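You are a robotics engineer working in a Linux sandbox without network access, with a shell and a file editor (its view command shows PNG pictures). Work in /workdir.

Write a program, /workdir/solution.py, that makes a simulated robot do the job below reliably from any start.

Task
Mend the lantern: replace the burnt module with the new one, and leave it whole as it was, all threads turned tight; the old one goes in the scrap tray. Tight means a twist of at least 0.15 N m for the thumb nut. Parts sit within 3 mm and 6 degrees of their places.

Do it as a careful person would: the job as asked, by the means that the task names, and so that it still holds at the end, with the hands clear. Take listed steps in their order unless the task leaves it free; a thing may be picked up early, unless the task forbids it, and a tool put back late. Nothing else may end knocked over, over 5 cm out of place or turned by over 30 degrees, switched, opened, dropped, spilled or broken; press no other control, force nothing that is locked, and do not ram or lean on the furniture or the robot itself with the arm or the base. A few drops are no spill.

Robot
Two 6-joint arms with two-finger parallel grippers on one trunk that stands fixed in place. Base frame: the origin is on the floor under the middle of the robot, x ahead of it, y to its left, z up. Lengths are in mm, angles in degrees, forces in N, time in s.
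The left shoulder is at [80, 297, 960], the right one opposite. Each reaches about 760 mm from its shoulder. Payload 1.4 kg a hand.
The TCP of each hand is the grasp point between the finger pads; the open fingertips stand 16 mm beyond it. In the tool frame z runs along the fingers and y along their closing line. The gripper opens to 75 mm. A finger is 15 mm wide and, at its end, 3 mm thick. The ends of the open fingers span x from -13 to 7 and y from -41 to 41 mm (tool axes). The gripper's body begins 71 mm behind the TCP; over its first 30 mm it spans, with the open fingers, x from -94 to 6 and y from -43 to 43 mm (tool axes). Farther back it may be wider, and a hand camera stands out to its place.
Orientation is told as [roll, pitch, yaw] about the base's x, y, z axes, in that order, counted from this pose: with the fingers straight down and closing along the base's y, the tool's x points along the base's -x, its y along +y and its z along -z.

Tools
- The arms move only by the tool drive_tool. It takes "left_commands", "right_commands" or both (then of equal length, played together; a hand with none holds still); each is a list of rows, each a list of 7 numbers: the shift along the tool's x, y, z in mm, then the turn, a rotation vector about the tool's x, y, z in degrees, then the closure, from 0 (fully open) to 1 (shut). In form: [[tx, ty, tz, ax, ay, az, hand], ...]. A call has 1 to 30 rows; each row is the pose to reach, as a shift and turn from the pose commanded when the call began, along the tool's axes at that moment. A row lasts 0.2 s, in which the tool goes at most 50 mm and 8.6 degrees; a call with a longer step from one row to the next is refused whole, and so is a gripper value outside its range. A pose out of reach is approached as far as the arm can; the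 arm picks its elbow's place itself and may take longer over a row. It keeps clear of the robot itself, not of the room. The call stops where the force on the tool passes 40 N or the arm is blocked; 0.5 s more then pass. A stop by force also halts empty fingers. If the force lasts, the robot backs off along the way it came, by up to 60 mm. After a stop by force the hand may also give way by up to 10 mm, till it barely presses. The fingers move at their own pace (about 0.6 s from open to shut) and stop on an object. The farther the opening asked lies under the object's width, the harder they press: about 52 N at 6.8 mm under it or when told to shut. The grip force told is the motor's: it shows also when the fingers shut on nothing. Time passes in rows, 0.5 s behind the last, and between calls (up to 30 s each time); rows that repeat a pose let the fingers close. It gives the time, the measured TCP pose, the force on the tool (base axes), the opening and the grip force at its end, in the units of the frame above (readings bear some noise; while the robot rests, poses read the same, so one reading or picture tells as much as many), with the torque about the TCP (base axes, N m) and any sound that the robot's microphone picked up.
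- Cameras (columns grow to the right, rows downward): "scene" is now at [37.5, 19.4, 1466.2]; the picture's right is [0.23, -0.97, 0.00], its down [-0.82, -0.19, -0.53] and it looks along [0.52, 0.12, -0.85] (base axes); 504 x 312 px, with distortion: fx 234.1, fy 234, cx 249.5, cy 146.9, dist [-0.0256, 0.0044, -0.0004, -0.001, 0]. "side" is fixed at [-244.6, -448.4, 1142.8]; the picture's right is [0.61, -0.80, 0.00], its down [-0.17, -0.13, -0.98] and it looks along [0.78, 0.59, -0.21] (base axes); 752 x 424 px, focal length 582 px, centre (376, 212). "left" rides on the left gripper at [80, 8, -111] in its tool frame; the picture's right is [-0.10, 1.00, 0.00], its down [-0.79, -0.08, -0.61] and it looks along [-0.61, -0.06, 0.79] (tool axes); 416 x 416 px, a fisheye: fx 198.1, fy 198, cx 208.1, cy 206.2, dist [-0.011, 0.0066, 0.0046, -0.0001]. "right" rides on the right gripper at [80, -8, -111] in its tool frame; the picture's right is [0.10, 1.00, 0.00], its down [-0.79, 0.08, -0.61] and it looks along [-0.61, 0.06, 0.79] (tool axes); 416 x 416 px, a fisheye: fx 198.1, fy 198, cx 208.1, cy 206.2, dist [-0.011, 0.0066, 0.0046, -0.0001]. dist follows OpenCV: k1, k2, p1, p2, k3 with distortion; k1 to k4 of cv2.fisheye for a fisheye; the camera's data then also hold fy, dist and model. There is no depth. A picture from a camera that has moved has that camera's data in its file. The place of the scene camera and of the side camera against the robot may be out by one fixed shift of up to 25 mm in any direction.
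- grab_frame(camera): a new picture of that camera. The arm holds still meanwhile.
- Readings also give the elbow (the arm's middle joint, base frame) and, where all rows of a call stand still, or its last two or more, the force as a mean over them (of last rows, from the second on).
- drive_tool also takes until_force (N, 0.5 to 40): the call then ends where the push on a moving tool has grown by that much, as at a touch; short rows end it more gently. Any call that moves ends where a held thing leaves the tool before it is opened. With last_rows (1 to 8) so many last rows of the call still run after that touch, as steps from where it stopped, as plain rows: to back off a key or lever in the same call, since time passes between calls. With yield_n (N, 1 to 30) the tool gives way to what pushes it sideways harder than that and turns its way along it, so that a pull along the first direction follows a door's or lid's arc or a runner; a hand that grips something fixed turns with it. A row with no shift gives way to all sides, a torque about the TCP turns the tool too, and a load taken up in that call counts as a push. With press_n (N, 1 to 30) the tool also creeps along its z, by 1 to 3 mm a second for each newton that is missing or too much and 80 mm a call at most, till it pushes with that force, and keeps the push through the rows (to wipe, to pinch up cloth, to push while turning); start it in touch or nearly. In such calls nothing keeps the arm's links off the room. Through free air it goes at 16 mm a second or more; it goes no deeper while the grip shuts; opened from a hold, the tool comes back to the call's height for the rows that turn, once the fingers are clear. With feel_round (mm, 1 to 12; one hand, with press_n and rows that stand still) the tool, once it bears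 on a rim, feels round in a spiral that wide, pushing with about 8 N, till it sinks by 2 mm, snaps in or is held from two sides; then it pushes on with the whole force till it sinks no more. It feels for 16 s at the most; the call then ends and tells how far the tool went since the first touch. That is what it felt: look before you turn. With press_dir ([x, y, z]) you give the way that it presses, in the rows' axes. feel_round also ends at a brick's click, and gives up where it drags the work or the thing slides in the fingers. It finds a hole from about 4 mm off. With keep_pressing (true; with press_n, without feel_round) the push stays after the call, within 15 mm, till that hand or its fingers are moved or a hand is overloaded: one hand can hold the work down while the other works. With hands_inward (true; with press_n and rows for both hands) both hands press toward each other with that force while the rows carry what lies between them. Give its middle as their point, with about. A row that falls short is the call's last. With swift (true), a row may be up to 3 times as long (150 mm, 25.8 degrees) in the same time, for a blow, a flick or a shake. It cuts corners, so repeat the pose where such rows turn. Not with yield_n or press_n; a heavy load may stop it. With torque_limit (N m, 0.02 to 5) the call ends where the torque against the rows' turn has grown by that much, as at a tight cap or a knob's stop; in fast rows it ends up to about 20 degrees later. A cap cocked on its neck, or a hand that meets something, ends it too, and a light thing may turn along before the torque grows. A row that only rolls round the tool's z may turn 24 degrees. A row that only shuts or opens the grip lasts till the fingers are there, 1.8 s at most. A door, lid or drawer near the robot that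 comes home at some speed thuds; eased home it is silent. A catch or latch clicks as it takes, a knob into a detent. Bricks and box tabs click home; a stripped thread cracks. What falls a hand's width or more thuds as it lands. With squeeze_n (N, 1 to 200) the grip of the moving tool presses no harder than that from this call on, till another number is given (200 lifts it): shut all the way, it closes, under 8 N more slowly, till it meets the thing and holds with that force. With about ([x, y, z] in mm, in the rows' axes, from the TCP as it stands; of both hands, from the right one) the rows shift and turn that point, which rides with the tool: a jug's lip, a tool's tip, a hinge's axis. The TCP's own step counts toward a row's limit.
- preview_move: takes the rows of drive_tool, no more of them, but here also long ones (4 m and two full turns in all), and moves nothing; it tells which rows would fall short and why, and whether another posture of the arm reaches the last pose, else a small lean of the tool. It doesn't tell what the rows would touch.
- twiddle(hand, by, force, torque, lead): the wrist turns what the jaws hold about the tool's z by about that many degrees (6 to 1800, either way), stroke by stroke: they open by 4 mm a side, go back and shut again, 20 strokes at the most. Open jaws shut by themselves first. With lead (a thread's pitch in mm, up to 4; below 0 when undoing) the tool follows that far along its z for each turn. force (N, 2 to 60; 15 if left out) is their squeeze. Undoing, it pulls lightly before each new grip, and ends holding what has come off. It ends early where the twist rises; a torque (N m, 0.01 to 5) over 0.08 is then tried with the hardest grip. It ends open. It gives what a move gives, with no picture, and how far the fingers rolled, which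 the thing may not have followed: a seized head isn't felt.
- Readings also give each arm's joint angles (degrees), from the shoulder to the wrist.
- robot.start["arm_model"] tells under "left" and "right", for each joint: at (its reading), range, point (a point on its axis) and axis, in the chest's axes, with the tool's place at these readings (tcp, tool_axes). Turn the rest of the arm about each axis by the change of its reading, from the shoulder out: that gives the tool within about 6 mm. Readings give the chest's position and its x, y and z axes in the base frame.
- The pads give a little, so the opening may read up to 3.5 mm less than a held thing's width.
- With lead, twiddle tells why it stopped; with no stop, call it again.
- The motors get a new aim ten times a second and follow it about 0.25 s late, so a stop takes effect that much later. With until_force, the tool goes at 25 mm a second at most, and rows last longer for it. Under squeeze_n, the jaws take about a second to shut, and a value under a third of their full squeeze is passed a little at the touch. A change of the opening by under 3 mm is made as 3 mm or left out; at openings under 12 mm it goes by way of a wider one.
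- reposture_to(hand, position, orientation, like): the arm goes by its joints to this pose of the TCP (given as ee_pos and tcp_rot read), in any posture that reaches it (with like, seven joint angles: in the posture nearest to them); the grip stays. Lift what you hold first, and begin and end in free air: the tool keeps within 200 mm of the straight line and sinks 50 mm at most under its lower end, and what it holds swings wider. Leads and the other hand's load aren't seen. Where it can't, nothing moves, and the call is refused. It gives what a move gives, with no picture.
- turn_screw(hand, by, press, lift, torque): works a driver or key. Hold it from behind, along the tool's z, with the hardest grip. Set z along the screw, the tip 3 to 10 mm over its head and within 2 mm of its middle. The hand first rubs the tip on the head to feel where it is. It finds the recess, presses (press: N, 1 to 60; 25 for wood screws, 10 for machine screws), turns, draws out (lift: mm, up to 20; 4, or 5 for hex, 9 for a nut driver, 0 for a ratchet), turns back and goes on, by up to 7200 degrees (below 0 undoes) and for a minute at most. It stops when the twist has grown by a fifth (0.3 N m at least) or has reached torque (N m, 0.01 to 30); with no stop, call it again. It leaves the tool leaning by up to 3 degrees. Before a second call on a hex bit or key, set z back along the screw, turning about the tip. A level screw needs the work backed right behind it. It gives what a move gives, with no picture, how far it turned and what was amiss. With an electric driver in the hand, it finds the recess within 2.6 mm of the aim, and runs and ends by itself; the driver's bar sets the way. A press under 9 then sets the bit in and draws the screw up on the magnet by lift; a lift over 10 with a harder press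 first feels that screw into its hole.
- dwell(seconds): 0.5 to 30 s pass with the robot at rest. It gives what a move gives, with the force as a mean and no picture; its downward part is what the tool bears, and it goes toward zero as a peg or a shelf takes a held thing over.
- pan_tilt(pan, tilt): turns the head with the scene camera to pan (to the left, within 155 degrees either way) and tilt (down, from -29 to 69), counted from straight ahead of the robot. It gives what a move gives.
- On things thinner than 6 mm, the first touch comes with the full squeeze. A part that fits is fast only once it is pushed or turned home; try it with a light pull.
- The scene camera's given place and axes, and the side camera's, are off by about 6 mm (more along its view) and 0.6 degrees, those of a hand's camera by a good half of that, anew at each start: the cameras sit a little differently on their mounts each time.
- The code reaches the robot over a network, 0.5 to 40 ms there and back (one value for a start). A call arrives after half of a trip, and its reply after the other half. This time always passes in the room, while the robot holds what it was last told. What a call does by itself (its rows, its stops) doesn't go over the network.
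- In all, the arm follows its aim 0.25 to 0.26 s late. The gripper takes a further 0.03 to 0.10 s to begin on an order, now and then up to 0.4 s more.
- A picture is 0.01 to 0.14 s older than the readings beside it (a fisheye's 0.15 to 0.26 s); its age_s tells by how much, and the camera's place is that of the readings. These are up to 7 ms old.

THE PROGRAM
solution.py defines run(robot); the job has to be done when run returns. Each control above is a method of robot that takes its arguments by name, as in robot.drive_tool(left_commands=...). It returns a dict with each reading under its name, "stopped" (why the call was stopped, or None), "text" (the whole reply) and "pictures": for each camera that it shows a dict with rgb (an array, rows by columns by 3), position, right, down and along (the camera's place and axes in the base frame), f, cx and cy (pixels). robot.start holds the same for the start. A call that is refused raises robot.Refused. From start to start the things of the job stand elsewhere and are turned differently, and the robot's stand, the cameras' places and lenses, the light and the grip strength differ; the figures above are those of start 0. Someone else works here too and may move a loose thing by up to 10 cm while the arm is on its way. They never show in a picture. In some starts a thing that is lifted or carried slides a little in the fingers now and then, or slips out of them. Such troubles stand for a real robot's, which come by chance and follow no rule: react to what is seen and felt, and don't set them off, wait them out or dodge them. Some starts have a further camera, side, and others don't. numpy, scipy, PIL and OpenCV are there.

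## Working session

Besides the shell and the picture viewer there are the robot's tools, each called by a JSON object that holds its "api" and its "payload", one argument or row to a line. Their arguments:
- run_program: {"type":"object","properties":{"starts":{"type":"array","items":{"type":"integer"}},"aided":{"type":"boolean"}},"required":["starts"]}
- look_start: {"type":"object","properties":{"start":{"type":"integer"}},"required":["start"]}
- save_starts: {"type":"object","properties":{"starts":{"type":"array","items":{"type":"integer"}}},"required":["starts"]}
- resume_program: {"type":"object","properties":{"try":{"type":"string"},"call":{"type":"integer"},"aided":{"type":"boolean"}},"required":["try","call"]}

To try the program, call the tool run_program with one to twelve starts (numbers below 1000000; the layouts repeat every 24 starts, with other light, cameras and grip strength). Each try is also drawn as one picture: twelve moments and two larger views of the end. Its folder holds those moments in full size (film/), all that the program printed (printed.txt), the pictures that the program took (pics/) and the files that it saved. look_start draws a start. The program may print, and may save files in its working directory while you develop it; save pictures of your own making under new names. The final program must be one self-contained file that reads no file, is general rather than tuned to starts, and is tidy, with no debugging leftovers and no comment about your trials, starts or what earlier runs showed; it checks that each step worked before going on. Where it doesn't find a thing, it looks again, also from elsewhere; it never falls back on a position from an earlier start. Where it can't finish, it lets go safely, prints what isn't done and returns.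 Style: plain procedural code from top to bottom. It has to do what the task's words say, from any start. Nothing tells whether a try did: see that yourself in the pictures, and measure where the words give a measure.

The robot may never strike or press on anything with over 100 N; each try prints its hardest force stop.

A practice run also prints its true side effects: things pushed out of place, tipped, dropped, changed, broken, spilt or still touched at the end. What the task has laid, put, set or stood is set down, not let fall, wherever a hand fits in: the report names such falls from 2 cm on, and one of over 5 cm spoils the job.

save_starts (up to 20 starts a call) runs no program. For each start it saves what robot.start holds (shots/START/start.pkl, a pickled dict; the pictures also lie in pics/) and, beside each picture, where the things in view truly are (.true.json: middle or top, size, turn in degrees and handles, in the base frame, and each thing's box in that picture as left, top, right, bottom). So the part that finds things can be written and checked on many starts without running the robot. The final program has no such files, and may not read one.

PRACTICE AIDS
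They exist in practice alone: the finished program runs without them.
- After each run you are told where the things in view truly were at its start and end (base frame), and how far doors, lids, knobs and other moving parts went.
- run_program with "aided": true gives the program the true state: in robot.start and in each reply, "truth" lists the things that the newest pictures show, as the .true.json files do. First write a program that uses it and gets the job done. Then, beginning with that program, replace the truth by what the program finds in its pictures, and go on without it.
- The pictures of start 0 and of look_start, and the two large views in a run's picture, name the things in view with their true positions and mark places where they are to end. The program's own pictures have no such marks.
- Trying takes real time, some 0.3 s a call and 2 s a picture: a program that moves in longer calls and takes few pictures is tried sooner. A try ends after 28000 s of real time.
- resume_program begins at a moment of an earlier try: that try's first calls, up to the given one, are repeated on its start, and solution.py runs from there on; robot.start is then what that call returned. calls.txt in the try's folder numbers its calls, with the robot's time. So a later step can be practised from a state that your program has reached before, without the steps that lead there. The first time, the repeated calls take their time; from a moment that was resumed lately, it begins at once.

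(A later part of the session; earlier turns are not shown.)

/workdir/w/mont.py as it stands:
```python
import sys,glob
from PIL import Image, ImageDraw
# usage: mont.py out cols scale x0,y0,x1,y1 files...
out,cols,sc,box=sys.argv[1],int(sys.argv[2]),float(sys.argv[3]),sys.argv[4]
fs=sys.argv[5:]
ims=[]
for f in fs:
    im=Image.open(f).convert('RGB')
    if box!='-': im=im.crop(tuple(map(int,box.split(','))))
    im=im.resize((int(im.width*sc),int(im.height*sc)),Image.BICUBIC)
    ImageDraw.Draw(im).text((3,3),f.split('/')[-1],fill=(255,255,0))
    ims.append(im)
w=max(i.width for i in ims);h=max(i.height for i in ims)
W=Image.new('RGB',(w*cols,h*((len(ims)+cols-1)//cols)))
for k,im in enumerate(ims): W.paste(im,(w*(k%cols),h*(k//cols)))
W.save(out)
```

```bash
cd /workdir; cat src/c_cam.py src/d_see.py
```

```text
# ---------------------------------------------------------------- pictures

def camera_place(raw):
    return pose(raw["position"], squared(np.column_stack([raw["right"], raw["down"], raw["along"]])))


def develop(raw):
    """A picture with its lens, and maps that tell how far each pixel is of a colour."""
    rgb = cv2.GaussianBlur(raw["rgb"].astype(np.float32), (0, 0), 0.6)
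    pic = Box(rgb=rgb, raw=raw["rgb"], focal=np.array([raw["f"], raw.get("fy", raw["f"])]), centre=np.array([raw["cx"], raw["cy"]]),
              lens=np.array(raw.get("dist", np.zeros(5))), fisheye=raw.get("model") == "fisheye",
              place=camera_place(raw))
    r, g, b = np.moveaxis(rgb, 2, 0)
    total = r + g + b + 12
    pic.green = ramp((g - r) / total, 0.04, 0.10)
    warm = ramp((r - g) / total, 0.07, 0.15) * ramp(total, 90, 130)
    pic.orange = warm * ramp((g - b) / total, 0.03, 0.08)
    pic.red = ramp((r - g) / total, 0.15, 0.25) * ramp((g - b) / total, 0.08, 0.04)
    pic.level = np.median(g[pic.green > 0.9]) if (pic.green > 0.9).any() else 130.0
    pic.dark = ramp(np.maximum(r, g) / pic.level, 0.85, 0.65) * (1 - pic.green) * (1 - warm)
    pic.coloured = np.maximum(pic.green, warm)
    pic.grey = (1 - pic.coloured) * (1 - pic.dark)
    pic.not_grey = 1 - pic.grey
    pic.pale = ramp(rgb.min(2) / pic.level, 0.58, 1.3)
    pic.yellow = (np.minimum(r, g) - b) / total
    lines = cv2.morphologyEx(rgb.min(2) / pic.level, cv2.MORPH_TOPHAT, np.ones((7, 7), np.uint8))
    pic.glass = cv2.dilate(ramp(lines, 0.06, 0.25), np.ones((3, 3), np.uint8))
    pic.hidden = np.zeros_like(total)
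    pic.not_pale, pic.not_orange, pic.not_green = 1 - pic.pale, 1 - pic.orange, 1 - pic.green
    return pic


def project(pic, points):
    """Pixels of points in the camera's frame."""
    x, y, z, k = points[..., 0], points[..., 1], points[..., 2], pic.lens
    if pic.fisheye:
        radius = np.hypot(x, y) + 1e-9
        angle = np.arctan2(radius, z)
        s = angle * angle
        scale = angle * (1 + s * (k[0] + s * (k[1] + s * (k[2] + s * k[3])))) / radius
        u, v = x * scale, y * scale
    else:
        x, y = x / np.maximum(z, 1), y / np.maximum(z, 1)
        s = np.minimum(x * x + y * y, 4)
        scale = 1 + s * (k[0] + s * (k[1] + s * k[4]))
        u = x * scale + 2 * k[2] * x * y + k[3] * (s + 2 * x * x)
        v = y * scale + k[2] * (s + 2 * y * y) + 2 * k[3] * x * y
    return np.stack([u, v], -1) * pic.focal + pic.centre


def sample(image, pixels):
    grid = np.atleast_2d(pixels).astype(np.float32)
    grid = grid[None] if grid.ndim == 2 else grid
    values = cv2.remap(image, grid[..., 0], grid[..., 1], cv2.INTER_LINEAR, borderMode=cv2.BORDER_CONSTANT)
    return values[0] if np.ndim(pixels) < 3 else values


def paint(pic, pixels, grow=0):
    mask = np.zeros(pic.rgb.shape[:2], np.uint8)
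    polygon = [np.round(np.clip(pixels, -2000, 2000) * 8).astype(np.int32)]
    cv2.fillPoly(mask, polygon, 1, shift=3)
    if grow:
        cv2.polylines(mask, polygon, True, 1, 2 * grow, shift=3)
    return mask.astype(np.float32)


def outline(pic, T, solid):
    """Points along the silhouette of a convex solid, their pixels and their outward normals."""
    points = put(T, solid)
    ahead = points.mean(0) / np.linalg.norm(points.mean(0))
    across = np.cross([0, 1, 0], ahead)
    across /= np.linalg.norm(across)
    flat = np.column_stack([points @ across, points @ np.cross(ahead, across)]) / np.maximum(points @ ahead, 1)[:, None]
    hull = cv2.convexHull((flat * 1000).astype(np.float32), returnPoints=False)[:, 0]
    hull = np.r_[hull, hull[0]]
    length = np.r_[0, np.cumsum(np.linalg.norm(np.diff(project(pic, points[hull]), axis=0), axis=1) + 1e-6)]
    marks = np.linspace(0, length[-1], int(np.clip(length[-1] / 2.5, 24, 300)), endpoint=False)
    rim = np.column_stack([np.interp(marks, length, solid[hull, i]) for i in range(3)])
    pixels = project(pic, put(T, rim))
    return rim, pixels, normals_of(np.roll(pixels, -1, 0) - np.roll(pixels, 1, 0))


def normals_of(tangents):
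    return np.column_stack([tangents[:, 1], -tangents[:, 0]]) / (np.linalg.norm(tangents, axis=1)[:, None] + 1e-9)


def find_edges(pic, pixels, normals, inside, outside, reach):
    """Along each normal, the place where the one colour gives way to the other, and its trust."""
    along = np.arange(-reach - 3, reach + 3.01, 0.5)
    grid = pixels[:, None] + along[None, :, None] * normals[:, None]
    colour, count = sample(pic.rgb, grid), len(along) - 12
    match = sample(inside, grid)[:, 1:1 + count] * sample(outside, grid)[:, 11:11 + count]
    slope = np.linalg.norm(colour[:, 8:8 + count] - colour[:, 4:4 + count], axis=2)
    best = (match * slope / (1 + (along[6:-6] / (reach + 1)) ** 2)).argmax(1)
    each = np.arange(len(pixels))
    window = colour[each[:, None], best[:, None] + np.arange(13)]
    beyond = window[:, 10:].mean(1)
    contrast = window[:, :3].mean(1) - beyond
    share = np.einsum("ijk,ik->ij", window - beyond[:, None], contrast) / ((contrast ** 2).sum(1)[:, None] + 1e-6)
    fine = 0.5 * (share[:, 3:10].sum(1) - 3.5)
    trust = match[each, best] * ramp(np.linalg.norm(contrast, axis=1), 8, 22) * (np.abs(fine) < 1.2)
    return pixels + (along[6 + best] + fine)[:, None] * normals, trust


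def find_ridges(pic, pixels, normals, reach):
    """Along each normal, the middle of a thin pale line, and its trust."""
    along = np.arange(-reach - 4, reach + 4.01, 0.5)
    shade = sample(pic.rgb.min(2) / pic.level, pixels[:, None] + along[None, :, None] * normals[:, None])
    core = (shade[:, 6:-10] + shade[:, 8:-8] + shade[:, 10:-6]) / 3
    height = core - np.maximum(shade[:, :-16], shade[:, 16:])
    best = (height / (1 + (along[8:-8] / (reach + 1)) ** 2)).argmax(1)
    each = np.arange(len(pixels))
    window = shade[each[:, None], best[:, None] + np.arange(17)]
    window = np.maximum(window - window[:, 8:9] + 0.6 * np.abs(height[each, best])[:, None], 0)[:, 2:-2]
    fine = 0.5 * (window @ np.arange(-6, 7)) / (window.sum(1) + 1e-6)
    return pixels + (along[8 + best] + fine)[:, None] * normals, ramp(height[each, best], 0.06, 0.2)


def fit_edges(pic, place_of, measure, spread, reaches):
    """Fits the numbers x so that the model at place_of(x) lies on the picture's edges.

    measure(T, reach) gives model points, edge pixels, normals and trust; spread is the covariance of x before the fit.
    """
    x, prior = np.zeros(len(spread)), np.linalg.inv(spread)
    for reach in reaches:
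        points, edges, normals, trust = measure(place_of(x), reach)

        def misses(values):
            return ((project(pic, put(place_of(values), points)) - edges) * normals).sum(1)

        slopes = np.column_stack([(misses(x + step) - misses(x - step)) / 0.02 for step in 0.01 * np.eye(len(x))])
        for width in (reach, reach / 3, reach / 4):
            miss = misses(x)
            weight = 2 * trust / (1 + (miss / width) ** 2)
            normal = slopes.T @ (slopes * weight[:, None]) + prior
            x = x - np.linalg.solve(normal, slopes.T @ (weight * miss) + prior @ x)
    support = float((trust * (np.abs(misses(x)) < 0.8)).sum())
    return Box(x=x, T=place_of(x), support=support, count=len(miss), rms=float(np.sqrt((weight * misses(x) ** 2).sum() / (weight.sum() + 1e-9))), spread=np.linalg.inv(normal))  #dbg
    return Box(x=x, T=place_of(x), support=support, spread=np.linalg.inv(normal))


def solid_edges(pic, T, faces, reach):
    """Edges of solids given as (points, colour inside, colour outside), the nearer ones last."""
    cover, found = pic.hidden, []
    for solid, inside, outside in reversed(faces):
        rim, pixels, normals = outline(pic, T, solid)
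        shown = sample(cover, pixels) < 0.5
        if inside == "glass":
            edges, trust = find_ridges(pic, pixels, normals, reach)
        else:
            edges, trust = find_edges(pic, pixels, normals, getattr(pic, inside), getattr(pic, outside), reach)
            cover = np.maximum(cover, paint(pic, pixels, 2))
        found.append((rim, edges, normals, trust * shown))
    return [np.concatenate(column) for column in zip(*found)]


def finger_edge(width):
    """Points along both fingers' outlines in the tool's frame, and the way the outline runs there."""
    counts = [10, 8, 4, 2, 2, 10, 14, 5]
    points = np.vstack([a + np.outer((np.arange(n) + 0.5) / n, b - a) for a, b, n in zip(FINGER, FINGER[1:], counts)])
    ways = np.repeat(np.diff(FINGER, axis=0), counts, 0)
    points, mirror = points + [0, width / 2, 0], np.array([1, -1, 1])
    return np.vstack([points, points * mirror]), np.vstack([ways, -ways * mirror])


def finger_mask(pic, arm, width):
    """Where the gripper hides the room in its own camera."""
    seen = inv(arm.mount)
    mask = paint(pic, project(pic, put(seen, GRIPPER_EDGE)), 2)
    for side in (1, -1):
        rim = np.vstack([[-70, 0, -50], FINGER, [5, 30, -70], [5, 0, -75]]) + [0, width / 2, 0]
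        mask = np.maximum(mask, paint(pic, project(pic, put(seen, rim * [1, side, 1])), 2))
    return mask


def look(job, arm):
    """A picture from the hand's camera, with the tool's pose as far as it is known."""
    reply = job.robot.grab_frame(camera=arm.side)
    pic = develop(reply["pictures"][arm.side])
    pic.tool, pic.width = true_pose(job, arm), opening(job, arm)
    if pic.width > 70 and arm.mounted < 85:
        fit = fit_mount(arm, pic)
        say('  MOUNT', arm.side, fit.x, fit.support, fit.rms)  #dbg
        if fit.support > max(arm.mounted, 50):
            arm.mount, arm.mounted = inv(fit.T), fit.support
    pic.place = pic.tool @ arm.mount
    pic.hidden = finger_mask(pic, arm, pic.width)
    keep(job, arm, reply, pic)  #dbg
    return pic


def fit_mount(arm, pic):
    """Finds how the camera sits on the hand from the outline of the open fingers."""
    points, ways = finger_edge(pic.width)
    nominal = arm.mount[:3, :3]
    place = np.array([80, 8 if arm.side == "left" else -8, -111.3])

    def measure(T, reach):
        pixels = project(pic, put(T, points))
        normals = normals_of(project(pic, put(T, points + 0.01 * ways)) - pixels)
        edges, trust = find_edges(pic, pixels, normals, pic.dark, pic.coloured, reach)
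        return points, edges, normals, trust

    return fit_edges(pic, lambda x: inv(pose(place + x[:3], turn(x[3:]) @ nominal)), measure,
                     np.diag([4, 4, 4, 0.3, 0.3, 0.3]) ** 2, (14, 9, 6, 4, 3, 2))


# ---------------------------------------------------------------- the things
# Each thing's frame stands at the middle of its foot.

BASE = [(prism([(7.3, 62.2, 36.25, 24.8), (43.4, 62.2, 36.25, 24.8), (46, 60.4, 34.4, 23)]), "orange", "green")]
SEAT = [(lathe([(46, 24.8), (50.4, 24.8), (52, 23.3)]), "dark", "orange")]
ROD_TIPS = [(lathe([(117.5, 2.5), (128, 2.5)], (x, 0)), "pale", "coloured") for x in RODS]
HOOD = [(prism([(8.3, 61.2, 29.25, 22.5), (11.1, 61.2, 29.25, 22.5)]), "orange", "green")]
NUT = [(lathe([(5, 12.1), (15, 12.1)]), "dark", "coloured")]
GLOBE = [(lathe([(0.5, 27.7)]), "glass", "green"), (lathe([(64, 27.7)]), "glass", "green")]
REFLECTOR = [(lathe([(8, 23.3), (16, 9)]), "pale", "not_pale")]
MODULE = [(lathe([(0, 20), (11, 20)]), "grey", "not_grey"), (lathe([(30, 7), (40, 7)]), "grey", "not_grey")]
BURNT = [(lathe([(0, 20), (11, 20)]), "not_green", "green")]
TRAY = [(prism([(1, 59, 49, 8), (26, 60, 50, 8)]), "not_green", "green")]


def placed(faces, T):
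    return [(put(T, solid), inside, outside) for solid, inside, outside in faces]


def make_thing(name, faces, size, enough, grip=0, across=0, wide=FULL_OPENING, seat=(0, 0), entry=0):
    """size: half length, half width, height. enough: edge points that show it. grip: the TCP's height over its foot.

    across: the opening that holds it. wide: the opening that passes it. seat: x and z of its place in the lantern.
    entry: the height in the lantern at which it meets what guides it.
    """
    return Box(name=name, faces=faces, size=size, enough=enough, grip=grip, across=across, wide=wide, entry=entry,
               seat=pose([seat[0], 0, seat[1]]), round=size[0] == size[1], pose=None, held=None, seen_by=None,
               fitted=seat[1] > 0, colour=None, lost=False, undone=0.0, misses=0, tight=True)


def make_things(job):
    job.lantern = make_thing("lantern", [], (62, 36, 135), 45, 126, 57.3)
    job.tray = make_thing("scrap tray", TRAY, (66, 56, 26), 55)
    job.nuts = [make_thing("thumb nut", NUT, (12, 12, 15), 16, 20, 22, 44, (x, THREAD_FOOT), 128) for x in RODS]
    job.hood = make_thing("hood", HOOD, (61, 29, 31), 50, 22, 57.3, 75, (0, 104), 121.5)
    job.globe = make_thing("globe", GLOBE, (28.5, 28.5, 64), 35, 54, 56, 75, (0, 46), 74)
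    job.reflector = make_thing("reflector", REFLECTOR, (23, 23, 16), 25, 18, 45, 62, (0, 63), 92)
    job.burnt = make_thing("burnt module", BURNT, (20, 20, 40), 20, 34, 13, 36, (0, 52), 60)
    job.module = make_thing("new module", MODULE, (20, 20, 40), 22, 34, 13, 36, (0, 52), 60)
    job.module.fitted, job.tray.colour = False, "red"
    job.things = [job.lantern, job.tray, *job.nuts, job.hood, job.globe, job.reflector, job.burnt, job.module]
    dress_lantern(job)


def dress_lantern(job):
    """Sets the lantern's model to the parts that are on it."""
    faces = list(BASE)
    if job.hood.fitted:
        faces += placed(HOOD, job.hood.seat)
    elif not job.reflector.fitted:
        faces += SEAT
    for nut, tip in zip(job.nuts, ROD_TIPS):
        faces += placed(NUT, nut.seat) if nut.fitted else [tip]
    job.lantern.faces = faces


# ---------------------------------------------------------------- finding things

def likeness(pic, thing, T, shifts):
    """How well the picture shows the thing, from 0 to 1, at each of some small shifts from T."""
    camera, nearer, score, total = inv(pic.place), [], 0, 0
    for solid, inside, _ in reversed(thing.faces):
        rim, pixels, normals = outline(pic, camera @ T, solid)
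        weight, few = len(rim), slice(None, None, len(rim) // 30 + 1)
        shown = [all(cv2.pointPolygonTest(other, pixel, True) < -2 for other in nearer)
                 for pixel in pixels[few].tolist()]
        nearer.append(pixels.astype(np.float32))
        rim, normals, colour = rim[few][shown], normals[few][shown], getattr(pic, thing.colour or inside)
        if len(rim):
            pixels, within = (project(pic, put(camera, put(T, points) + shifts[:, None]))
                              for points in (rim, 0.75 * rim + 0.25 * solid.mean(0)))
            depth, height = (0, 5) if inside == "glass" else (1.7, 2.2)
            match = sample(colour, pixels - depth * normals) * (1 - sample(pic.hidden, pixels))
            match *= sample(pic.green if thing.round else 1 - colour, pixels + height * normals)
            filled = 1 if inside == "glass" else sample(colour, within).mean(1)
            score, total = score + weight * np.mean(shown) * match.mean(1) * filled, total + weight * np.mean(shown)
    return score / total


def search(pic, thing, around, within, count=4):
    """The poses on the bench, near a place, at which the picture best shows the thing."""
    camera, found = inv(pic.place), []
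    step = 2.0 * np.linalg.norm(put(camera, [*around, BENCH])) / pic.focal[0]
    marks = np.arange(-50 + step / 2, 50 + step / 2, step)
    shifts = np.array([(x, y, 0) for x in marks for y in marks])
    tiles = np.arange(-round(within / 100), round(within / 100) + 1) * 100
    for tile in (around + np.array([x, y]) for x in tiles for y in tiles):
        if put(camera, [*tile, BENCH])[2] > 50:
            for yaw in [0] if thing.round else range(0, 180, 10):
                score = likeness(pic, thing, upright(*tile, BENCH, yaw), shifts)
                found.append((score.max(), upright(*(tile + shifts[score.argmax(), :2]), BENCH, yaw)))
    best = []
    for score, T in sorted(found, key=lambda item: -item[0]):
        if score > 0.1 and len(best) < count and all(apart(T, other) > 1.5 * thing.size[1] + 10 for _, other in best):
            best.append((score, T))
    return best


def apart(A, B):
    return float(np.linalg.norm(A[:2, 3] - B[:2, 3]))


def sight(job, arm, thing, pic=None, stray=0.5, guesses=()):
    """Looks at a thing that stands on the bench, and corrects its place and the arm's joint offsets together.

    stray tells how far (mm, degrees) it may be from where it was, or from the best of some guesses at its pose.
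    """
    pic = pic or look(job, arm)
    spread = arm.spread.copy()
    spread[:6, :6] += np.diag(0.04 ** 2 + 0.25 ** 2 * np.minimum(arm.travel / 15, 1))
    if guesses or arm.watched is not thing or thing.seen_by is not arm:
        spread[6:], spread[:, 6:], stray = 0, 0, max(stray, 5)
    spread[6:, 6:] += np.eye(3) * stray ** 2
    q = true_joints(job, arm)

    def fit_from(start):
        return fit_edges(pic, lambda x: inv(forward(arm, q + x[:6]) @ arm.mount) @ start @ upright(x[6], x[7], 0, x[8]),
                         lambda T, reach: solid_edges(pic, T, thing.faces, reach), spread, (12, 7, 4, 2.5))

    start, fit = max(((start, fit_from(start)) for start in guesses or [thing.pose]), key=lambda pair: pair[1].support)
    seen(job, arm, thing, pic, fit, start)  #dbg
    if fit.support < thing.enough * (0.5 if arm.load else 1):
        return False
    arm.offset, arm.spread, arm.travel, arm.watched = arm.offset + fit.x[:6], fit.spread, np.zeros(6), thing
    turned = stripe_turn(pic, fit.T) + fit.x[8] if thing is job.module else 0 if thing.round else fit.x[8]
    thing.pose, thing.seen_by = start @ upright(fit.x[6], fit.x[7], 0, turned), arm
    return True


def sight_held(job, arm, pic, slip):
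    """Finds how the load sits between the fingers; slip is how far (mm, degrees) it is likely to have shifted."""
    part, from_camera = arm.load, inv(arm.mount)
    fit, slid = (fit_edges(pic, lambda x: from_camera @ pose(x[:3], turn(x[3:])) @ part.held,
                           lambda T, reach: solid_edges(pic, T, part.faces, reach),
                           np.diag([shift, 0.4, shift, 0.3, min(shift, 2), 0.4]) ** 2, reaches)
                 for shift, reaches in ((slip, (6, 4, 2.5)), (4, (11, 7, 4, 2.5))))
    if slid.support > 1.4 * fit.support + 6:
        say('SLID', part.name, fit.support, slid.support, slid.x)  #dbg
        fit = slid
    seen_held(job, arm, part, pic, fit)  #dbg
    if fit.support >= part.enough / 2 and (part is not job.globe or np.linalg.norm(fit.x[:3]) > GLASS_DOUBT):
        part.held = arm.mount @ fit.T
    for solid, inside, _ in part.faces:
        if inside != "glass":
            pic.hidden = np.maximum(pic.hidden, paint(pic, outline(pic, from_camera @ part.held, solid)[1], 2))


def candidates(job, pic, thing, around, within):
    """The likely poses of a thing in a picture, best first, where no other thing of the job stands.

    The lantern's parts look much like other small things, so they count only where the bench was bare at first.
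    """
    unmistakable = thing in (job.lantern, job.tray, job.module)
    found = [(score, T) for score, T in search(pic, thing, around, within, 8) if score > 0.22
             and T[0, 3] > PLATE_FRONT + 20 and (unmistakable or on_map(job.room, T[:3, 3]) > 0)
             and all(beside(other, T[:3, 3]) > 0 or other.lost for other in standing(job, [thing]))]
    say('  SEARCH', thing.name, [(round(float(score), 2), T[:2, 3].round(), round(yellowness(pic, T), 2)) for score, T in found])  #dbg
    if thing is job.module:
        found = [(score, T) for score, T in found if score > 0.33 and yellowness(pic, T) > 0.025]
    return [T for _, T in found[:3]]


def yellowness(pic, T):
    """How much yellower the picture is where a new module at T would show its strips than on its white disc."""
    strips, disc = (project(pic, put(inv(pic.place) @ T, lathe(rings)))
                    for rings in ([(z, 7) for z in (14, 20, 26, 32)], [(11, 14)]))
    yellow = np.percentile(sample(pic.yellow * pic.not_green * pic.not_orange, strips), 95)
    return float(yellow - np.median(sample(pic.yellow, disc)))


def spot(job, arm, thing, stray=0.5):
    """Sights a thing, and seeks it round about if it is not where it was thought to be."""
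    pic, last = look(job, arm), thing.pose
    if stray < 10 and sight(job, arm, thing, pic, stray):
        return True
    for T in candidates(job, pic, thing, last[:2, 3], 100):
        turns = [0] if thing.round else [wrap(yaw_of(T) + quarter - yaw_of(last), 180) for quarter in (0, 90)]
        if sight(job, arm, thing, pic, 20, [upright(*T[:3, 3], yaw_of(last) + turned) for turned in turns]):
            return True
    return False


def stripe_turn(pic, T):
    """How far the module at T is turned, up to quarter turns: its pin holes lie under the gaps in its strips."""
    offsets = np.radians(np.arange(-54, 55, 3.0))
    angles = offsets + np.radians(bearing(inv(T)[:3, 3]))
    points = np.array([[(7 * np.cos(angle), 7 * np.sin(angle), z) for angle in angles] for z in range(16, 31, 2)])
    yellow = sample(pic.yellow, project(pic, put(T, points))).mean(0)
    waves = np.column_stack([np.cos(4 * angles), np.sin(4 * angles), np.ones(len(angles)), offsets ** 2])
    return bearing(-np.linalg.lstsq(waves, yellow, rcond=None)[0]) / 4


def plan_view(pic, image, z=BENCH):
    """A picture's map of the level z: one cell for each point of GRID."""
    points = put(inv(pic.place), np.dstack([GRID, np.full(GRID.shape[:2], z)]))
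    pixels = project(pic, points)
    pixels[points[..., 2] < 0.3 * np.linalg.norm(points, axis=2)] = -10
    return sample(image, pixels)
```

```bash
cd /workdir; cat src/a_geo.py src/b_arm.py src/h_main.py; cat w/mf.sh
```

```text
# ---------------------------------------------------------------- geometry

def turn(vector):
    """Rotation matrix of a rotation vector in degrees."""
    return cv2.Rodrigues(np.radians(np.asarray(vector, float)))[0]


def turn_of(matrix):
    return Rotation.from_matrix(matrix).as_rotvec(degrees=True)


def pose(place=(0, 0, 0), axes=None):
    T = np.eye(4)
    T[:3, 3] = place
    if axes is not None:
        T[:3, :3] = axes
    return T


def upright(x, y, z, yaw=0.0):
    return pose([x, y, z], turn([0, 0, yaw]))


def raised(T, height):
    return pose([0, 0, height]) @ T


def inv(T):
    return pose(-T[:3, :3].T @ T[:3, 3], T[:3, :3].T)


def put(T, points):
    return np.asarray(points, float) @ T[:3, :3].T + T[:3, 3]


def squared(matrix):
    u, _, v = np.linalg.svd(matrix)
    return u @ v


def wrap(angle, period=360.0):
    return (angle + period / 2) % period - period / 2


def bearing(vector):
    return float(np.degrees(np.arctan2(vector[1], vector[0])))


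def yaw_of(T):
    return bearing(T[:2, 0])


def tool_pose(place, yaw, lean=0.0):
    """The tool pointing down, its fingertips leaning forward by lean."""
    return pose(place, turn([0, 0, yaw]) @ turn([0, -lean, 0]) @ FINGERS_DOWN)


def tool_yaw(T):
    return wrap(bearing(T[:2, 1]) - 90)


def between(A, B, share):
    return pose(A[:3, 3] + share * (B[:3, 3] - A[:3, 3]),
                turn(share * turn_of(B[:3, :3] @ A[:3, :3].T)) @ A[:3, :3])


def ramp(value, zero, one):
    return np.clip((value - zero) / (one - zero), 0, 1).astype(np.float32)


def prism(rings, at=(0, 0)):
    """Corner points of a convex solid, from rings of (z, half length, half width, corner radius)."""
    angle = np.radians(np.concatenate([np.linspace(0, 90, 10) + 90 * i for i in range(4)]))
    sx, sy = np.repeat([1, -1, -1, 1], 10), np.repeat([1, 1, -1, -1], 10)
    return np.vstack([np.column_stack([at[0] + sx * (a - r) + r * np.cos(angle),
                                       at[1] + sy * (b - r) + r * np.sin(angle), np.full(40, z)])
                      for z, a, b, r in rings])


def lathe(rings, at=(0, 0)):
    """Corner points of a convex round solid, from rings of (z, radius)."""
    return prism([(z, r, r, r) for z, r in rings], at)


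# ---------------------------------------------------------------- the arm

def make_arm(job, side):
    model = job.robot.start["arm_model"][side]
    chest = np.array(job.reading["chest position"], float)
    axes = np.array(model["axis"], float)[JOINTS]
    raw = job.robot.start["pictures"][side]
    arm = Box(side=side, axes=axes / np.linalg.norm(axes, axis=1)[:, None],
              points=np.array(model["point"], float)[JOINTS] + chest,
              at=np.array(model["at"], float)[JOINTS], limits=np.array(model["range"], float)[JOINTS],
              home=pose(model["tcp"] + chest, squared(np.array(model["tool_axes"], float).T)),
              offset=np.zeros(6), sense=np.zeros(6), trim=np.zeros(6), closure=0.0, weight=0.0, resting=False,
              travel=np.zeros(6), load=None, watched=None, mounted=0, spread=np.diag([1.2] * 6 + [1.0] * 3) ** 2)
    arm.limits[2, 0] = STRAIGHTEST_ELBOW
    arm.mount = inv(read_pose(job, arm)) @ camera_place(raw)
    arm.command = forward(arm, joints(job, arm))
    return arm


def read_pose(job, arm):
    angles = Rotation.from_euler("xyz", job.reading[arm.side + "_tcp_rot"], degrees=True)
    return pose(job.reading[arm.side + "_ee_pos"], angles.as_matrix() @ FINGERS_DOWN)


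def joints(job, arm):
    """The joint readings, refined by the finer reading of the tool's place."""
    coarse = np.array(job.reading[arm.side + "_joint angles"], float)[JOINTS]
    T, jacobian = forward(arm, coarse, True)
    miss = read_pose(job, arm)[:3, 3] - T[:3, 3]
    lever = np.radians(jacobian[:3])
    return coarse + np.linalg.solve(lever.T @ lever + 10 * np.eye(6), lever.T @ miss)


def opening(job, arm):
    return float(job.reading[arm.side + "_opening"])


def forward(arm, q, with_jacobian=False):
    T, axes, points = np.eye(4), [], []
    for axis, point, angle in zip(arm.axes, arm.points, q - arm.at):
        axes.append(T[:3, :3] @ axis)
        points.append(put(T, point))
        R = turn(axis * angle)
        T = T @ pose(point - R @ point, R)
    T = T @ arm.home
    if with_jacobian:
        return T, np.vstack([np.cross(axes, T[:3, 3] - np.array(points)).T, np.transpose(axes)])
    return T


def inverse(arm, T, seed=None):
    """Joint angles for a tool pose, or None if there are none."""
    if seed is None:
        way = outward(arm, T[:3, 3])
        seed = [way * arm.axes[0, 2], 40, 75, 65, 90, -wrap(tool_yaw(T) - way) * arm.axes[0, 2]]
    q = np.array(seed, float)
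    for _ in range(25):
        now, jacobian = forward(arm, q, True)
        miss = np.r_[T[:3, 3] - now[:3, 3], cv2.Rodrigues(T[:3, :3] @ now[:3, :3].T)[0][:, 0]]
        step = np.degrees(np.linalg.lstsq(jacobian, miss, rcond=None)[0])
        q += step * min(1, 20 / (np.abs(step).max() + 1e-9))
        if np.abs(step).max() < 0.02:
            return q
    return None


def headroom(arm, q):
    """How many degrees the joints stay inside their ranges."""
    return min((q - arm.limits[:, 0]).min(), (arm.limits[:, 1] - q).min())


def reaches(arm, T, margin=3.0):
    q = inverse(arm, T)
    return q is not None and headroom(arm, q - arm.offset) > margin


def slack(q, sense):
    """What the gears' play adds to the joint readings: some links trail their motors, and the wrist tips over."""
    play = -sense * GEAR_PLAY
    play[4] = WRIST_TIPPING * (0.7 * np.tanh(q[5] / 15) + 0.3 * np.sin(np.radians(q[5])))
    return play


def true_joints(job, arm):
    q = joints(job, arm)
    return q + arm.offset + slack(q, arm.sense)


def true_pose(job, arm):
    return forward(arm, true_joints(job, arm))


def send(job, arm, poses, width=None, **options):
    """Drives through commanded poses; returns False if the robot cut the move short."""
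    steps, last, limit = [], arm.command, 3 if options.get("swift") else 1
    arm.closure = arm.closure if width is None else float(1 - width / FULL_OPENING)
    for T in poses:
        gap = inv(last) @ T
        count = int(max(np.linalg.norm(gap[:3, 3]) / 49, np.linalg.norm(turn_of(gap[:3, :3])) / 8.5) / limit) + 1
        steps += [between(last, T, (i + 1) / count) for i in range(count)]
        last = T
    for first in range(0, len(steps), 30):
        chunk, origin = steps[first:first + 30], inv(arm.command)
        rows = [[*(origin @ T)[:3, 3].tolist(), *turn_of((origin @ T)[:3, :3]).tolist(), arm.closure] for T in chunk]
        job.reading = job.robot.drive_tool(**{arm.side + "_commands": rows}, **options)
        arm.command = chunk[-1]
        trace(job, arm, rows)  #dbg
        if job.reading["stopped"]:
            arm.command = forward(arm, joints(job, arm))
            return False
        if "short by" in job.reading["text"]:
            command_anew(job, arm)
            return False
    return True


def command_anew(job, arm):
    """Makes the pose at which the tool stands the commanded one, after the robot has fallen short of another."""
    arm.command = forward(arm, joints(job, arm))
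    job.reading = job.robot.reposture_to(hand=arm.side, position=job.reading[arm.side + "_ee_pos"],
                                         orientation=job.reading[arm.side + "_tcp_rot"],
                                         like=job.reading[arm.side + "_joint angles"])
    trace(job, arm, [])  #dbg


def solve(arm, path, seed):
    """Joint angles along a path of tool poses; a pose that lies too far out is drawn in toward the shoulder."""
    angles = []
    for T in path:
        inward = -turn([0, 0, outward(arm, T[:3, 3])])[:, 0]
        tries = (inverse(arm, pose(short * inward) @ T, seed) for short in range(0, 130, 6))
        seed = next((q for q in tries if q is not None and headroom(arm, q - arm.offset) > -3), None)
        if seed is None:
            raise Trouble("a pose is out of the arm's reach")
        if np.linalg.norm((forward(arm, seed) - T)[:3, 3]) > 1: say('DRAWN IN', (forward(arm, seed) - T)[:3, 3], T[:3, 3])  #dbg
        angles.append(seed)
    return angles


def steer(job, arm, angles, width=None, weight=None, **options):
    """Takes the true joints through these angles, leading each by what friction and the load's weight hold it back.

    width is the fingers' opening; weight is what the hand is to bear at the end.
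    """
    last = true_joints(job, arm)
    lead, sense, poses = np.zeros(6), arm.sense, []
    weights = np.linspace(arm.weight, arm.weight if weight is None else weight, len(angles) + 1)[1:]
    for q, arm.weight in zip(angles, weights):
        moves = np.abs(q - last) > 0.04
        lead, sense = np.where(moves, np.sign(q - last), lead), np.where(moves, np.sign(q - last), sense)
        arm.travel += np.abs(q - last) * moves
        last = np.where(moves, q, last)
        droop = arm.weight * COMPLIANCE * forward(arm, q, True)[1][2] / 1000
        q = q - arm.offset - slack(q, sense) + lead * JOINT_FRICTION + droop
        poses.append(forward(arm, np.clip(q, *(arm.limits.T + [[0.3], [-0.3]]))))
    arm.sense, arm.resting = sense, False
    whole = send(job, arm, poses, width, **options)
    if arm.weight: say('   DROOP', arm.weight, angles[-1] - true_joints(job, arm), 'lev', forward(arm, angles[-1], True)[1][2].round(), 'miss', (true_pose(job, arm) - forward(arm, angles[-1]))[:3, 3])  #dbg
    return whole


def follow(job, arm, path, width=None, **options):
    return steer(job, arm, solve(arm, path, true_joints(job, arm)), width, **options)


def outward(arm, place):
    """The yaw of the tool at which the wrist's roll is in the middle of its range."""
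    return bearing(np.asarray(place)[:2] - arm.points[0, :2])


def radius_of(arm, place):
    return np.linalg.norm(np.asarray(place)[..., :2] - arm.points[0, :2], axis=-1)


def round_shoulder(arm, way, radius, height):
    return put(upright(*arm.points[0, :2], 0, way), [radius, 0, height])


def roll_of(arm, T):
    return wrap(tool_yaw(T) - outward(arm, T[:3, 3]))


def line(arm, A, B, step=35.0):
    """Poses from A to B, curving round the shoulder, with the wrist rolling the way that its range allows."""
    a, b = (np.array([outward(arm, T[:3, 3]), radius_of(arm, T[:3, 3]), T[2, 3], roll_of(arm, T)]) for T in (A, B))
    first, last = (pose(axes=turn([0, 0, -tool_yaw(T)]) @ T[:3, :3]) for T in (A, B))
    angle = np.hypot((b - a)[0] + (b - a)[3], np.linalg.norm(turn_of((last @ first.T)[:3, :3])))
    count = int(max(np.linalg.norm(B[:3, 3] - A[:3, 3]) / step, angle / 7.5)) + 1
    path = []
    for share in np.arange(1, count + 1) / count:
        way, radius, height, roll = a + share * (b - a)
        path.append(upright(*round_shoulder(arm, way, radius, height), way + roll) @ between(first, last, share))
    return path


def move(job, arm, T, width=None, step=35.0):
    return follow(job, arm, line(arm, true_pose(job, arm), T, step) + [T], width)


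def lower(job, arm, T, press=0.0):
    """Comes down to a pose with every joint arriving from the same side each time, so that the tool lands alike.

    press is how far it then goes on, or tries to.
    """
    down = line(arm, true_pose(job, arm), raised(T, 9), 20)
    beyond = [raised(T, -depth) for depth in np.linspace(0, press, int(np.ceil(press / 2.5)) + 1)]
    angles = solve(arm, down + beyond, true_joints(job, arm))
    down, beyond = angles[:len(down)], angles[len(down):]
    levers = forward(arm, beyond[0], True)[1][:3]
    wind = WIND_UP * [1, 1, 1, 1, -np.sign(levers[:, 0] @ levers[:, 4]), 1]
    above = down[-1] - beyond[0]
    wind = np.sign(wind) * np.maximum(np.abs(wind), np.sign(wind) * above)
    angles = [q + wind - above for q in down] + [beyond[0] + wind * share for share in (1, 0.75, 0.5, 0.25)] + beyond
    whole = steer(job, arm, [q + arm.trim for q in angles + angles[-1:]])
    if whole and not press:
        arm.trim = np.clip(arm.trim + 0.5 * np.clip(beyond[0] - true_joints(job, arm), -0.5, 0.5), -1, 1)
    return whole


def set_grip(job, arm, width):
    return send(job, arm, [arm.command] * 3, width)


# ---------------------------------------------------------------- the job

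def bring_near(job):
    """Takes the lantern to where both arms reach it, and shows it to the helper."""
    carry_lantern(job, work_place)
    job.work_place = job.lantern.pose
    inspect(job, job.helper, job.lantern)
    job.lantern.pose, job.lantern.seen_by = job.work_place, None


def put_back(job):
    carry_lantern(job, lambda job: job.home)


def remove(job, part):
    if part.fitted:
        unscrew(job, part) if part in job.nuts else take_out(job, part)
    if job.worker.load:
        park(job, job.worker)


def discard(job):
    if job.burnt.fitted:
        take_out(job, job.burnt, MODULE_LEAN)
    scrap(job)


def in_its_seat(job, arm, part):
    """Whether the hand's camera shows a part at its place in the lantern."""
    pic = look(job, arm)
    start = inv(pic.place) @ job.lantern.pose @ part.seat
    fit = fit_edges(pic, lambda x: start @ pose(x[:3], turn(x[3:])),
                    lambda T, reach: solid_edges(pic, T, part.faces, reach),
                    np.diag([1.5, 1.5, 1.5, 1, 1, 1]) ** 2, (5, 4, 2.5))
    say('  SEAT?', part.name, fit.x, fit.support)  #dbg
    return fit.support > 0.7 * part.enough and np.linalg.norm(fit.x[:3]) < SEATED


def seek_dropped(job, part):
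    """Finds a part that has slipped: back in the lantern, or on the bench."""
    if part is not job.lantern and beside(job.lantern, part.pose[:3, 3]) < 10:
        part.fitted = inspect(job, job.worker, job.lantern) and in_its_seat(job, job.worker, part)
        dress_lantern(job)
    if not part.fitted and not inspect(job, nearer_arm(job, part), part):
        locate(job, part, views(job))
    part.lost = False


def free_hands(job):
    """Sets down what the hands still hold, notes what they have lost, and lifts them clear."""
    for arm in (job.worker, job.helper):
        part = arm.load
        if part:
            place = true_pose(job, arm) @ part.held
            part.pose, part.seen_by = upright(*place[:2, 3], BENCH, yaw_of(place)), None
        if part and not holds(job, arm):
            part.lost = True
        elif part is job.lantern:
            set_down(job, arm, part.pose)
        elif part:
            rise_to(job, arm, OVER_RODS + part.grip)
            park(job, arm)
        if job.holding and arm is job.helper:
            release_lantern(job)
        elif not arm.resting:
            let_go(job, arm, min(opening(job, arm) + 20, FULL_OPENING))
            rise_to(job, arm, 170)


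def persist(job, step, *arguments):
    """Does a step of the job; after a trouble it takes stock and tries the step again."""
    for tries_left in (3, 2, 1, 0):
        try:
            if tries_left < 3:
                free_hands(job)
                for part in [thing for thing in job.things if thing.lost]:
                    seek_dropped(job, part)
            return step(job, *arguments)
        except (Trouble, job.robot.Refused) as trouble:
            print(f"Trouble: {trouble}.")
            troubled(job, trouble)  #dbg
            if not tries_left:
                raise


def mend(job):
    persist(job, survey)
    persist(job, bring_near)
    for part in (*job.nuts, job.hood, job.globe, job.reflector):
        persist(job, remove, part)
    persist(job, discard)
    for part in (job.module, job.reflector, job.globe, job.hood):
        persist(job, refit, part)
    for nut in job.nuts:
        persist(job, screw_on, nut)
    for nut in sorted(job.nuts, key=lambda nut: nearness(job, nut, job.lantern.pose)):
        persist(job, tighten, nut)
    persist(job, put_back)


def left_undone(job):
    parts = (job.module, job.reflector, job.globe, job.hood, *job.nuts)
    undone = [f"the {part.name} is not in its place" for part in parts if not part.fitted]
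    undone += ["a thumb nut is not tight" for nut in job.nuts if nut.fitted and not nut.tight]
    if not job.scrapped:
        undone.append("the burnt module is not in the scrap tray")
    if job.home is not None and not near(job.lantern.pose, job.home, 30):
        undone.append("the lantern is not back where it stood")
    return undone


def begin(robot):
    job = Box(robot=robot, reading=robot.start, head_shift=np.zeros(3), room=np.ones(GRID.shape[:2]),
              clutter=np.zeros(GRID.shape[:2]), home=None, holding=False, scrapped=False)
    job.worker, job.helper = job.arms = [make_arm(job, side) for side in ("left", "right")]
    make_things(job)
    return job


def run(robot):
    job = begin(robot)
    for stage in (mend, free_hands, lambda job: rest(job, job.worker), lambda job: rest(job, job.helper)):
        try:
            stage(job)
        except Exception as trouble:
            crashed(job, trouble)  #dbg
            print(f"Given up: {trouble}.")
    undone = left_undone(job)
    print("Not done: " + "; ".join(undone) + "." if undone else "The lantern is mended.")
#!/bin/bash
# mf.sh until [resume_run skip] : builds the staged development program
cd /workdir; cat src/0_head.py src/[a-y]_*.py w/dev.py > w/lib.py
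CALL=0; [ -n "$2" ] && CALL=$(grep "^STATE s$3 " runs/$2/log.txt | awk '{print $NF}')
(cat w/lib.py; echo "UNTIL,RESUME,SKIP,CALL=${1:-99},'$2',${3:-0},$CALL"; cat w/full.py) > solution.py; python3 -m py_compile solution.py; echo call $CALL
```

```bash
cd /workdir; ls runs/058_start263/pics/*.png | xargs -n1 basename | tr '\n' ' '; echo; cat w/dev.py w/full.py; cd runs/058_start263/pics; python3 ../../../w/mont.py ../../../w/a.png 4 1.3 80,20,336,276 $(ls *_right.png | tail -16)
```

```text
000_left.png 000_right.png 000_scene.png 000_side.png 007_scene.png 010_right.png 013_right.png 015_right.png 019_scene.png 023_right.png 025_right.png 028_right.png 039_right.png 044_left.png 048_right.png 051_right.png 053_right.png 057_right.png 061_right.png 065_right.png 069_right.png 073_right.png 077_right.png 081_right.png 085_right.png 088_right.png 092_right.png 096_right.png 103_right.png 108_right.png 111_right.png 113_right.png 115_right.png 118_right.png 122_right.png 126_right.png 129_right.png 133_right.png 136_right.png 140_right.png 143_right.png 147_right.png 150_right.png 154_right.png 160_right.png 166_right.png 168_right.png 170_right.png 172_right.png 174_right.png 177_right.png 181_right.png 187_right.png 189_right.png 191_right.png 193_right.png 197_right.png 203_right.png 205_right.png 207_right.png 209_right.png 214_right.png 219_right.png 221_right.png 223_right.png 225_right.png 230_right.png 232_right.png 237_right.png 239_right.png 241_right.png 243_right.png 245_right.png 250_right.png 252_right.png 254_right.png 256_right.png 258_right.png 260_right.png 262_right.png 265_right.png 268_right.png 270_right.png 272_right.png 274_right.png 276_right.png 278_right.png 281_right.png 284_right.png 286_right.png 288_right.png 291_right.png 293_right.png 295_right.png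 299_right.png 303_right.png 305_right.png 310_right.png 312_right.png 317_right.png 319_right.png 325_right.png 327_right.png 329_right.png 336_right.png 338_right.png 344_right.png 346_right.png 348_right.png 353_right.png 355_right.png 357_right.png 362_right.png 364_right.png 370_right.png 372_right.png 377_right.png 379_right.png 381_right.png 388_right.png 391_right.png 393_right.png 395_right.png 400_right.png 402_right.png 408_right.png 410_right.png 412_right.png 415_right.png 421_right.png 423_right.png 428_right.png 430_right.png 435_right.png 438_right.png 440_right.png 447_right.png 449_right.png 451_right.png 456_right.png 458_right.png 460_right.png 462_right.png 469_right.png 471_right.png 473_right.png 478_right.png 480_right.png 485_right.png 487_right.png 492_right.png 494_right.png 497_right.png 
# development helpers, appended to the library for experiments
import pickle, time, os
np.set_printoptions(precision=2,suppress=True,linewidth=190)
_LOG=[None,0,0]
def say(*a):
    if _LOG[0] is None: _LOG[0]=open('log.txt','w')
    print(*[round(float(v),2) if isinstance(v,(float,np.floating)) else v for v in a],file=_LOG[0],flush=True)
def trace(job,arm,rows):
    r=job.reading;h=arm.side;_LOG[1]+=1
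    extra=[l for l in r['text'].split('\n') if not l.startswith(('left_','right_','t:','chest','head','left joints','right joints'))]
    T=true_pose(job,arm)
    say('  .',_LOG[1],'t',r['t'],len(rows),h[0],T[:3,3].round(1),round(tool_yaw(T),1),'F',r[h+'_ft_force'],r[h+'_wrist_torque'],'o',r[h+'_opening'],r[h+'_grasp_force'],extra or '')
def keep(job,arm,reply,pic):
    _LOG[1]+=1;_LOG[2]=_LOG[1];job.truth=reply.get('truth',[])
    os.makedirs('k',exist_ok=True);pic.n=_LOG[1]
    pickle.dump(dict(raw=list(reply['pictures'].values())[0],truth=job.truth,reading=_pack(job.reading,{}),arm=arm and vars(_pack(arm,{})),things={t.name+str(i):(t.pose,t.held,t.fitted) for i,t in enumerate(job.things)},place=pic.place,tool=getattr(pic,'tool',None),width=getattr(pic,'width',None)),open('k/%03d.pkl'%_LOG[1],'wb'))
def truth(job,*names):
    for t in job.truth:
        if t['name'] in names and 'centre' in t: say('      TRUE',t['name'],t['centre'],t['yaw'],t['tilt'],t['foot_top_z'])
def _pack(o,memo):
    import types
    if isinstance(o,Box) or isinstance(o,types.SimpleNamespace):
        if id(o) not in memo:
            memo[id(o)]=n=types.SimpleNamespace() if isinstance(o,Box) else Box()
            vars(n).update({k:_pack(v,memo) for k,v in vars(o).items() if k!='robot'})
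        return memo[id(o)]
    return [_pack(v,memo) for v in o] if isinstance(o,list) else {k:v for k,v in o.items() if k!='pictures'} if isinstance(o,dict) else o
def save_state(job,name='state'):
    pickle.dump(vars(_pack(job,{})),open('%s.pkl'%name,'wb'));say('STATE',name,'after call',_LOG[1])
def load_state(robot,run,name='state'):
    import types
    job=_pack(types.SimpleNamespace(**pickle.load(open(f'/workdir/runs/{run}/{name}.pkl','rb'))),{});job.robot=robot;return job
def now(job,*names):
    job.truth=job.reading.get('truth',[])
    say('      NOW',*['%s %s %s t%s f%s;'%(t['name'][-6:],','.join(str(int(v)) for v in t['centre']),int(t['yaw']),t['tilt'],int(t['foot_top_z'][0])) for t in job.truth if t['name'] in names and 'centre' in t])
def load_pic_state(robot,run,n):
    d=pickle.load(open(f'/workdir/runs/{run}/k/%03d.pkl'%n,'rb'));_LOG[1]=n
    return Box(robot=robot,reading=d['reading'],arm=Box(**d['arm']))
def seen(job,arm,thing,pic,fit,start):
    if job is not None: say('  SEE',getattr(pic,'n',0),getattr(thing,'name',''),'rms',fit.rms,'sup',int(fit.support),'/',fit.count,'dq',fit.x[:6],'dW',fit.x[6:],'->',(start@upright(fit.x[6],fit.x[7],0,fit.x[8]))[:2,3].round(1),round(yaw_of(start)+fit.x[8],1))
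def seen_held(job,arm,part,pic,fit):
    if job is not None:
        H=arm.mount@fit.T;say('  HELD',getattr(pic,'n',0),part.name,'rms',fit.rms,'sup',int(fit.support),'/',fit.count,'dx',fit.x,'at',H[:3,3].round(1),'tilt',round(180-tilt_of(H),1))
NAMES={'new module':['new module'],'burnt module':['burnt module'],'hood':['lantern hood'],'globe':['lantern globe'],'reflector':['cone reflector'],'thumb nut':['thumb nut'],'lantern':['lantern base']}
def count_call(): _LOG[1]+=1
def nowrel(job):
    T={}
    for t in job.reading.get('truth',[]):
        if 'centre' in t: T.setdefault(t['name'],[]).append(t)
    if 'lantern base' not in T: return
    b=T['lantern base'][0];h=T.get('lantern hood',[b])[0]
    say('   REL base',b['centre'][:2],b['yaw'],b['tilt'],'hood',h['foot_top_z'],h['tilt'],'nuts',[(n['centre'][:2],wrap(n['yaw']-b['yaw']),n['foot_top_z'][0]) for n in T.get('thumb nut',[]) if n['foot_top_z'][0]>800])
def nowall(job): now(job,*sum(NAMES.values(),[]),'scrap tray')

def crashed(job,e):
    import traceback
    if not isinstance(e,(Trouble,job.robot.Refused)): say("CRASH",repr(e),[(f.name,f.lineno) for f in traceback.extract_tb(e.__traceback__)][1:])

def tilt_of(T):
    return float(np.degrees(np.arccos(np.clip(T[2, 2], -1, 1))))
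import traceback
_persist=persist;_ST=[0];_begin=begin;_run=run;_J=[None]
def troubled(job,e):
    say("TROUBLE",repr(e),[(f.name,f.lineno) for f in traceback.extract_tb(e.__traceback__)][1:]);nowall(job)
def persist(job,step,*a):
    _ST[0]+=1
    if _ST[0]<=SKIP: return
    if _ST[0]>UNTIL: raise KeyboardInterrupt
    say('STEP',_ST[0],step.__name__,[getattr(x,'name',getattr(x,'__name__','')) for x in a],'t',job.reading.get('t'))
    _persist(job,step,*a);nowall(job);save_state(job,'s%d'%_ST[0])
def begin(robot):
    if RESUME:
        job=load_state(robot,RESUME,'s%d'%SKIP);_LOG[1]=CALL;job.reading=dict(job.reading,**{k:v for k,v in robot.start.items() if k!='pictures'})
    else: job=_begin(robot)
    _J[0]=job;return job
def run(robot):
    try: _run(robot);say('FAIL' if left_undone(_J[0]) else 'DONE',_J[0].reading['t'],left_undone(_J[0]))
    except KeyboardInterrupt: say('UNTIL')
    except Exception as e: say("CRASH",repr(e),[(f.name,f.lineno) for f in traceback.extract_tb(e.__traceback__)][4:]);print('CRASH step',_ST[0],repr(e)[:150])
```

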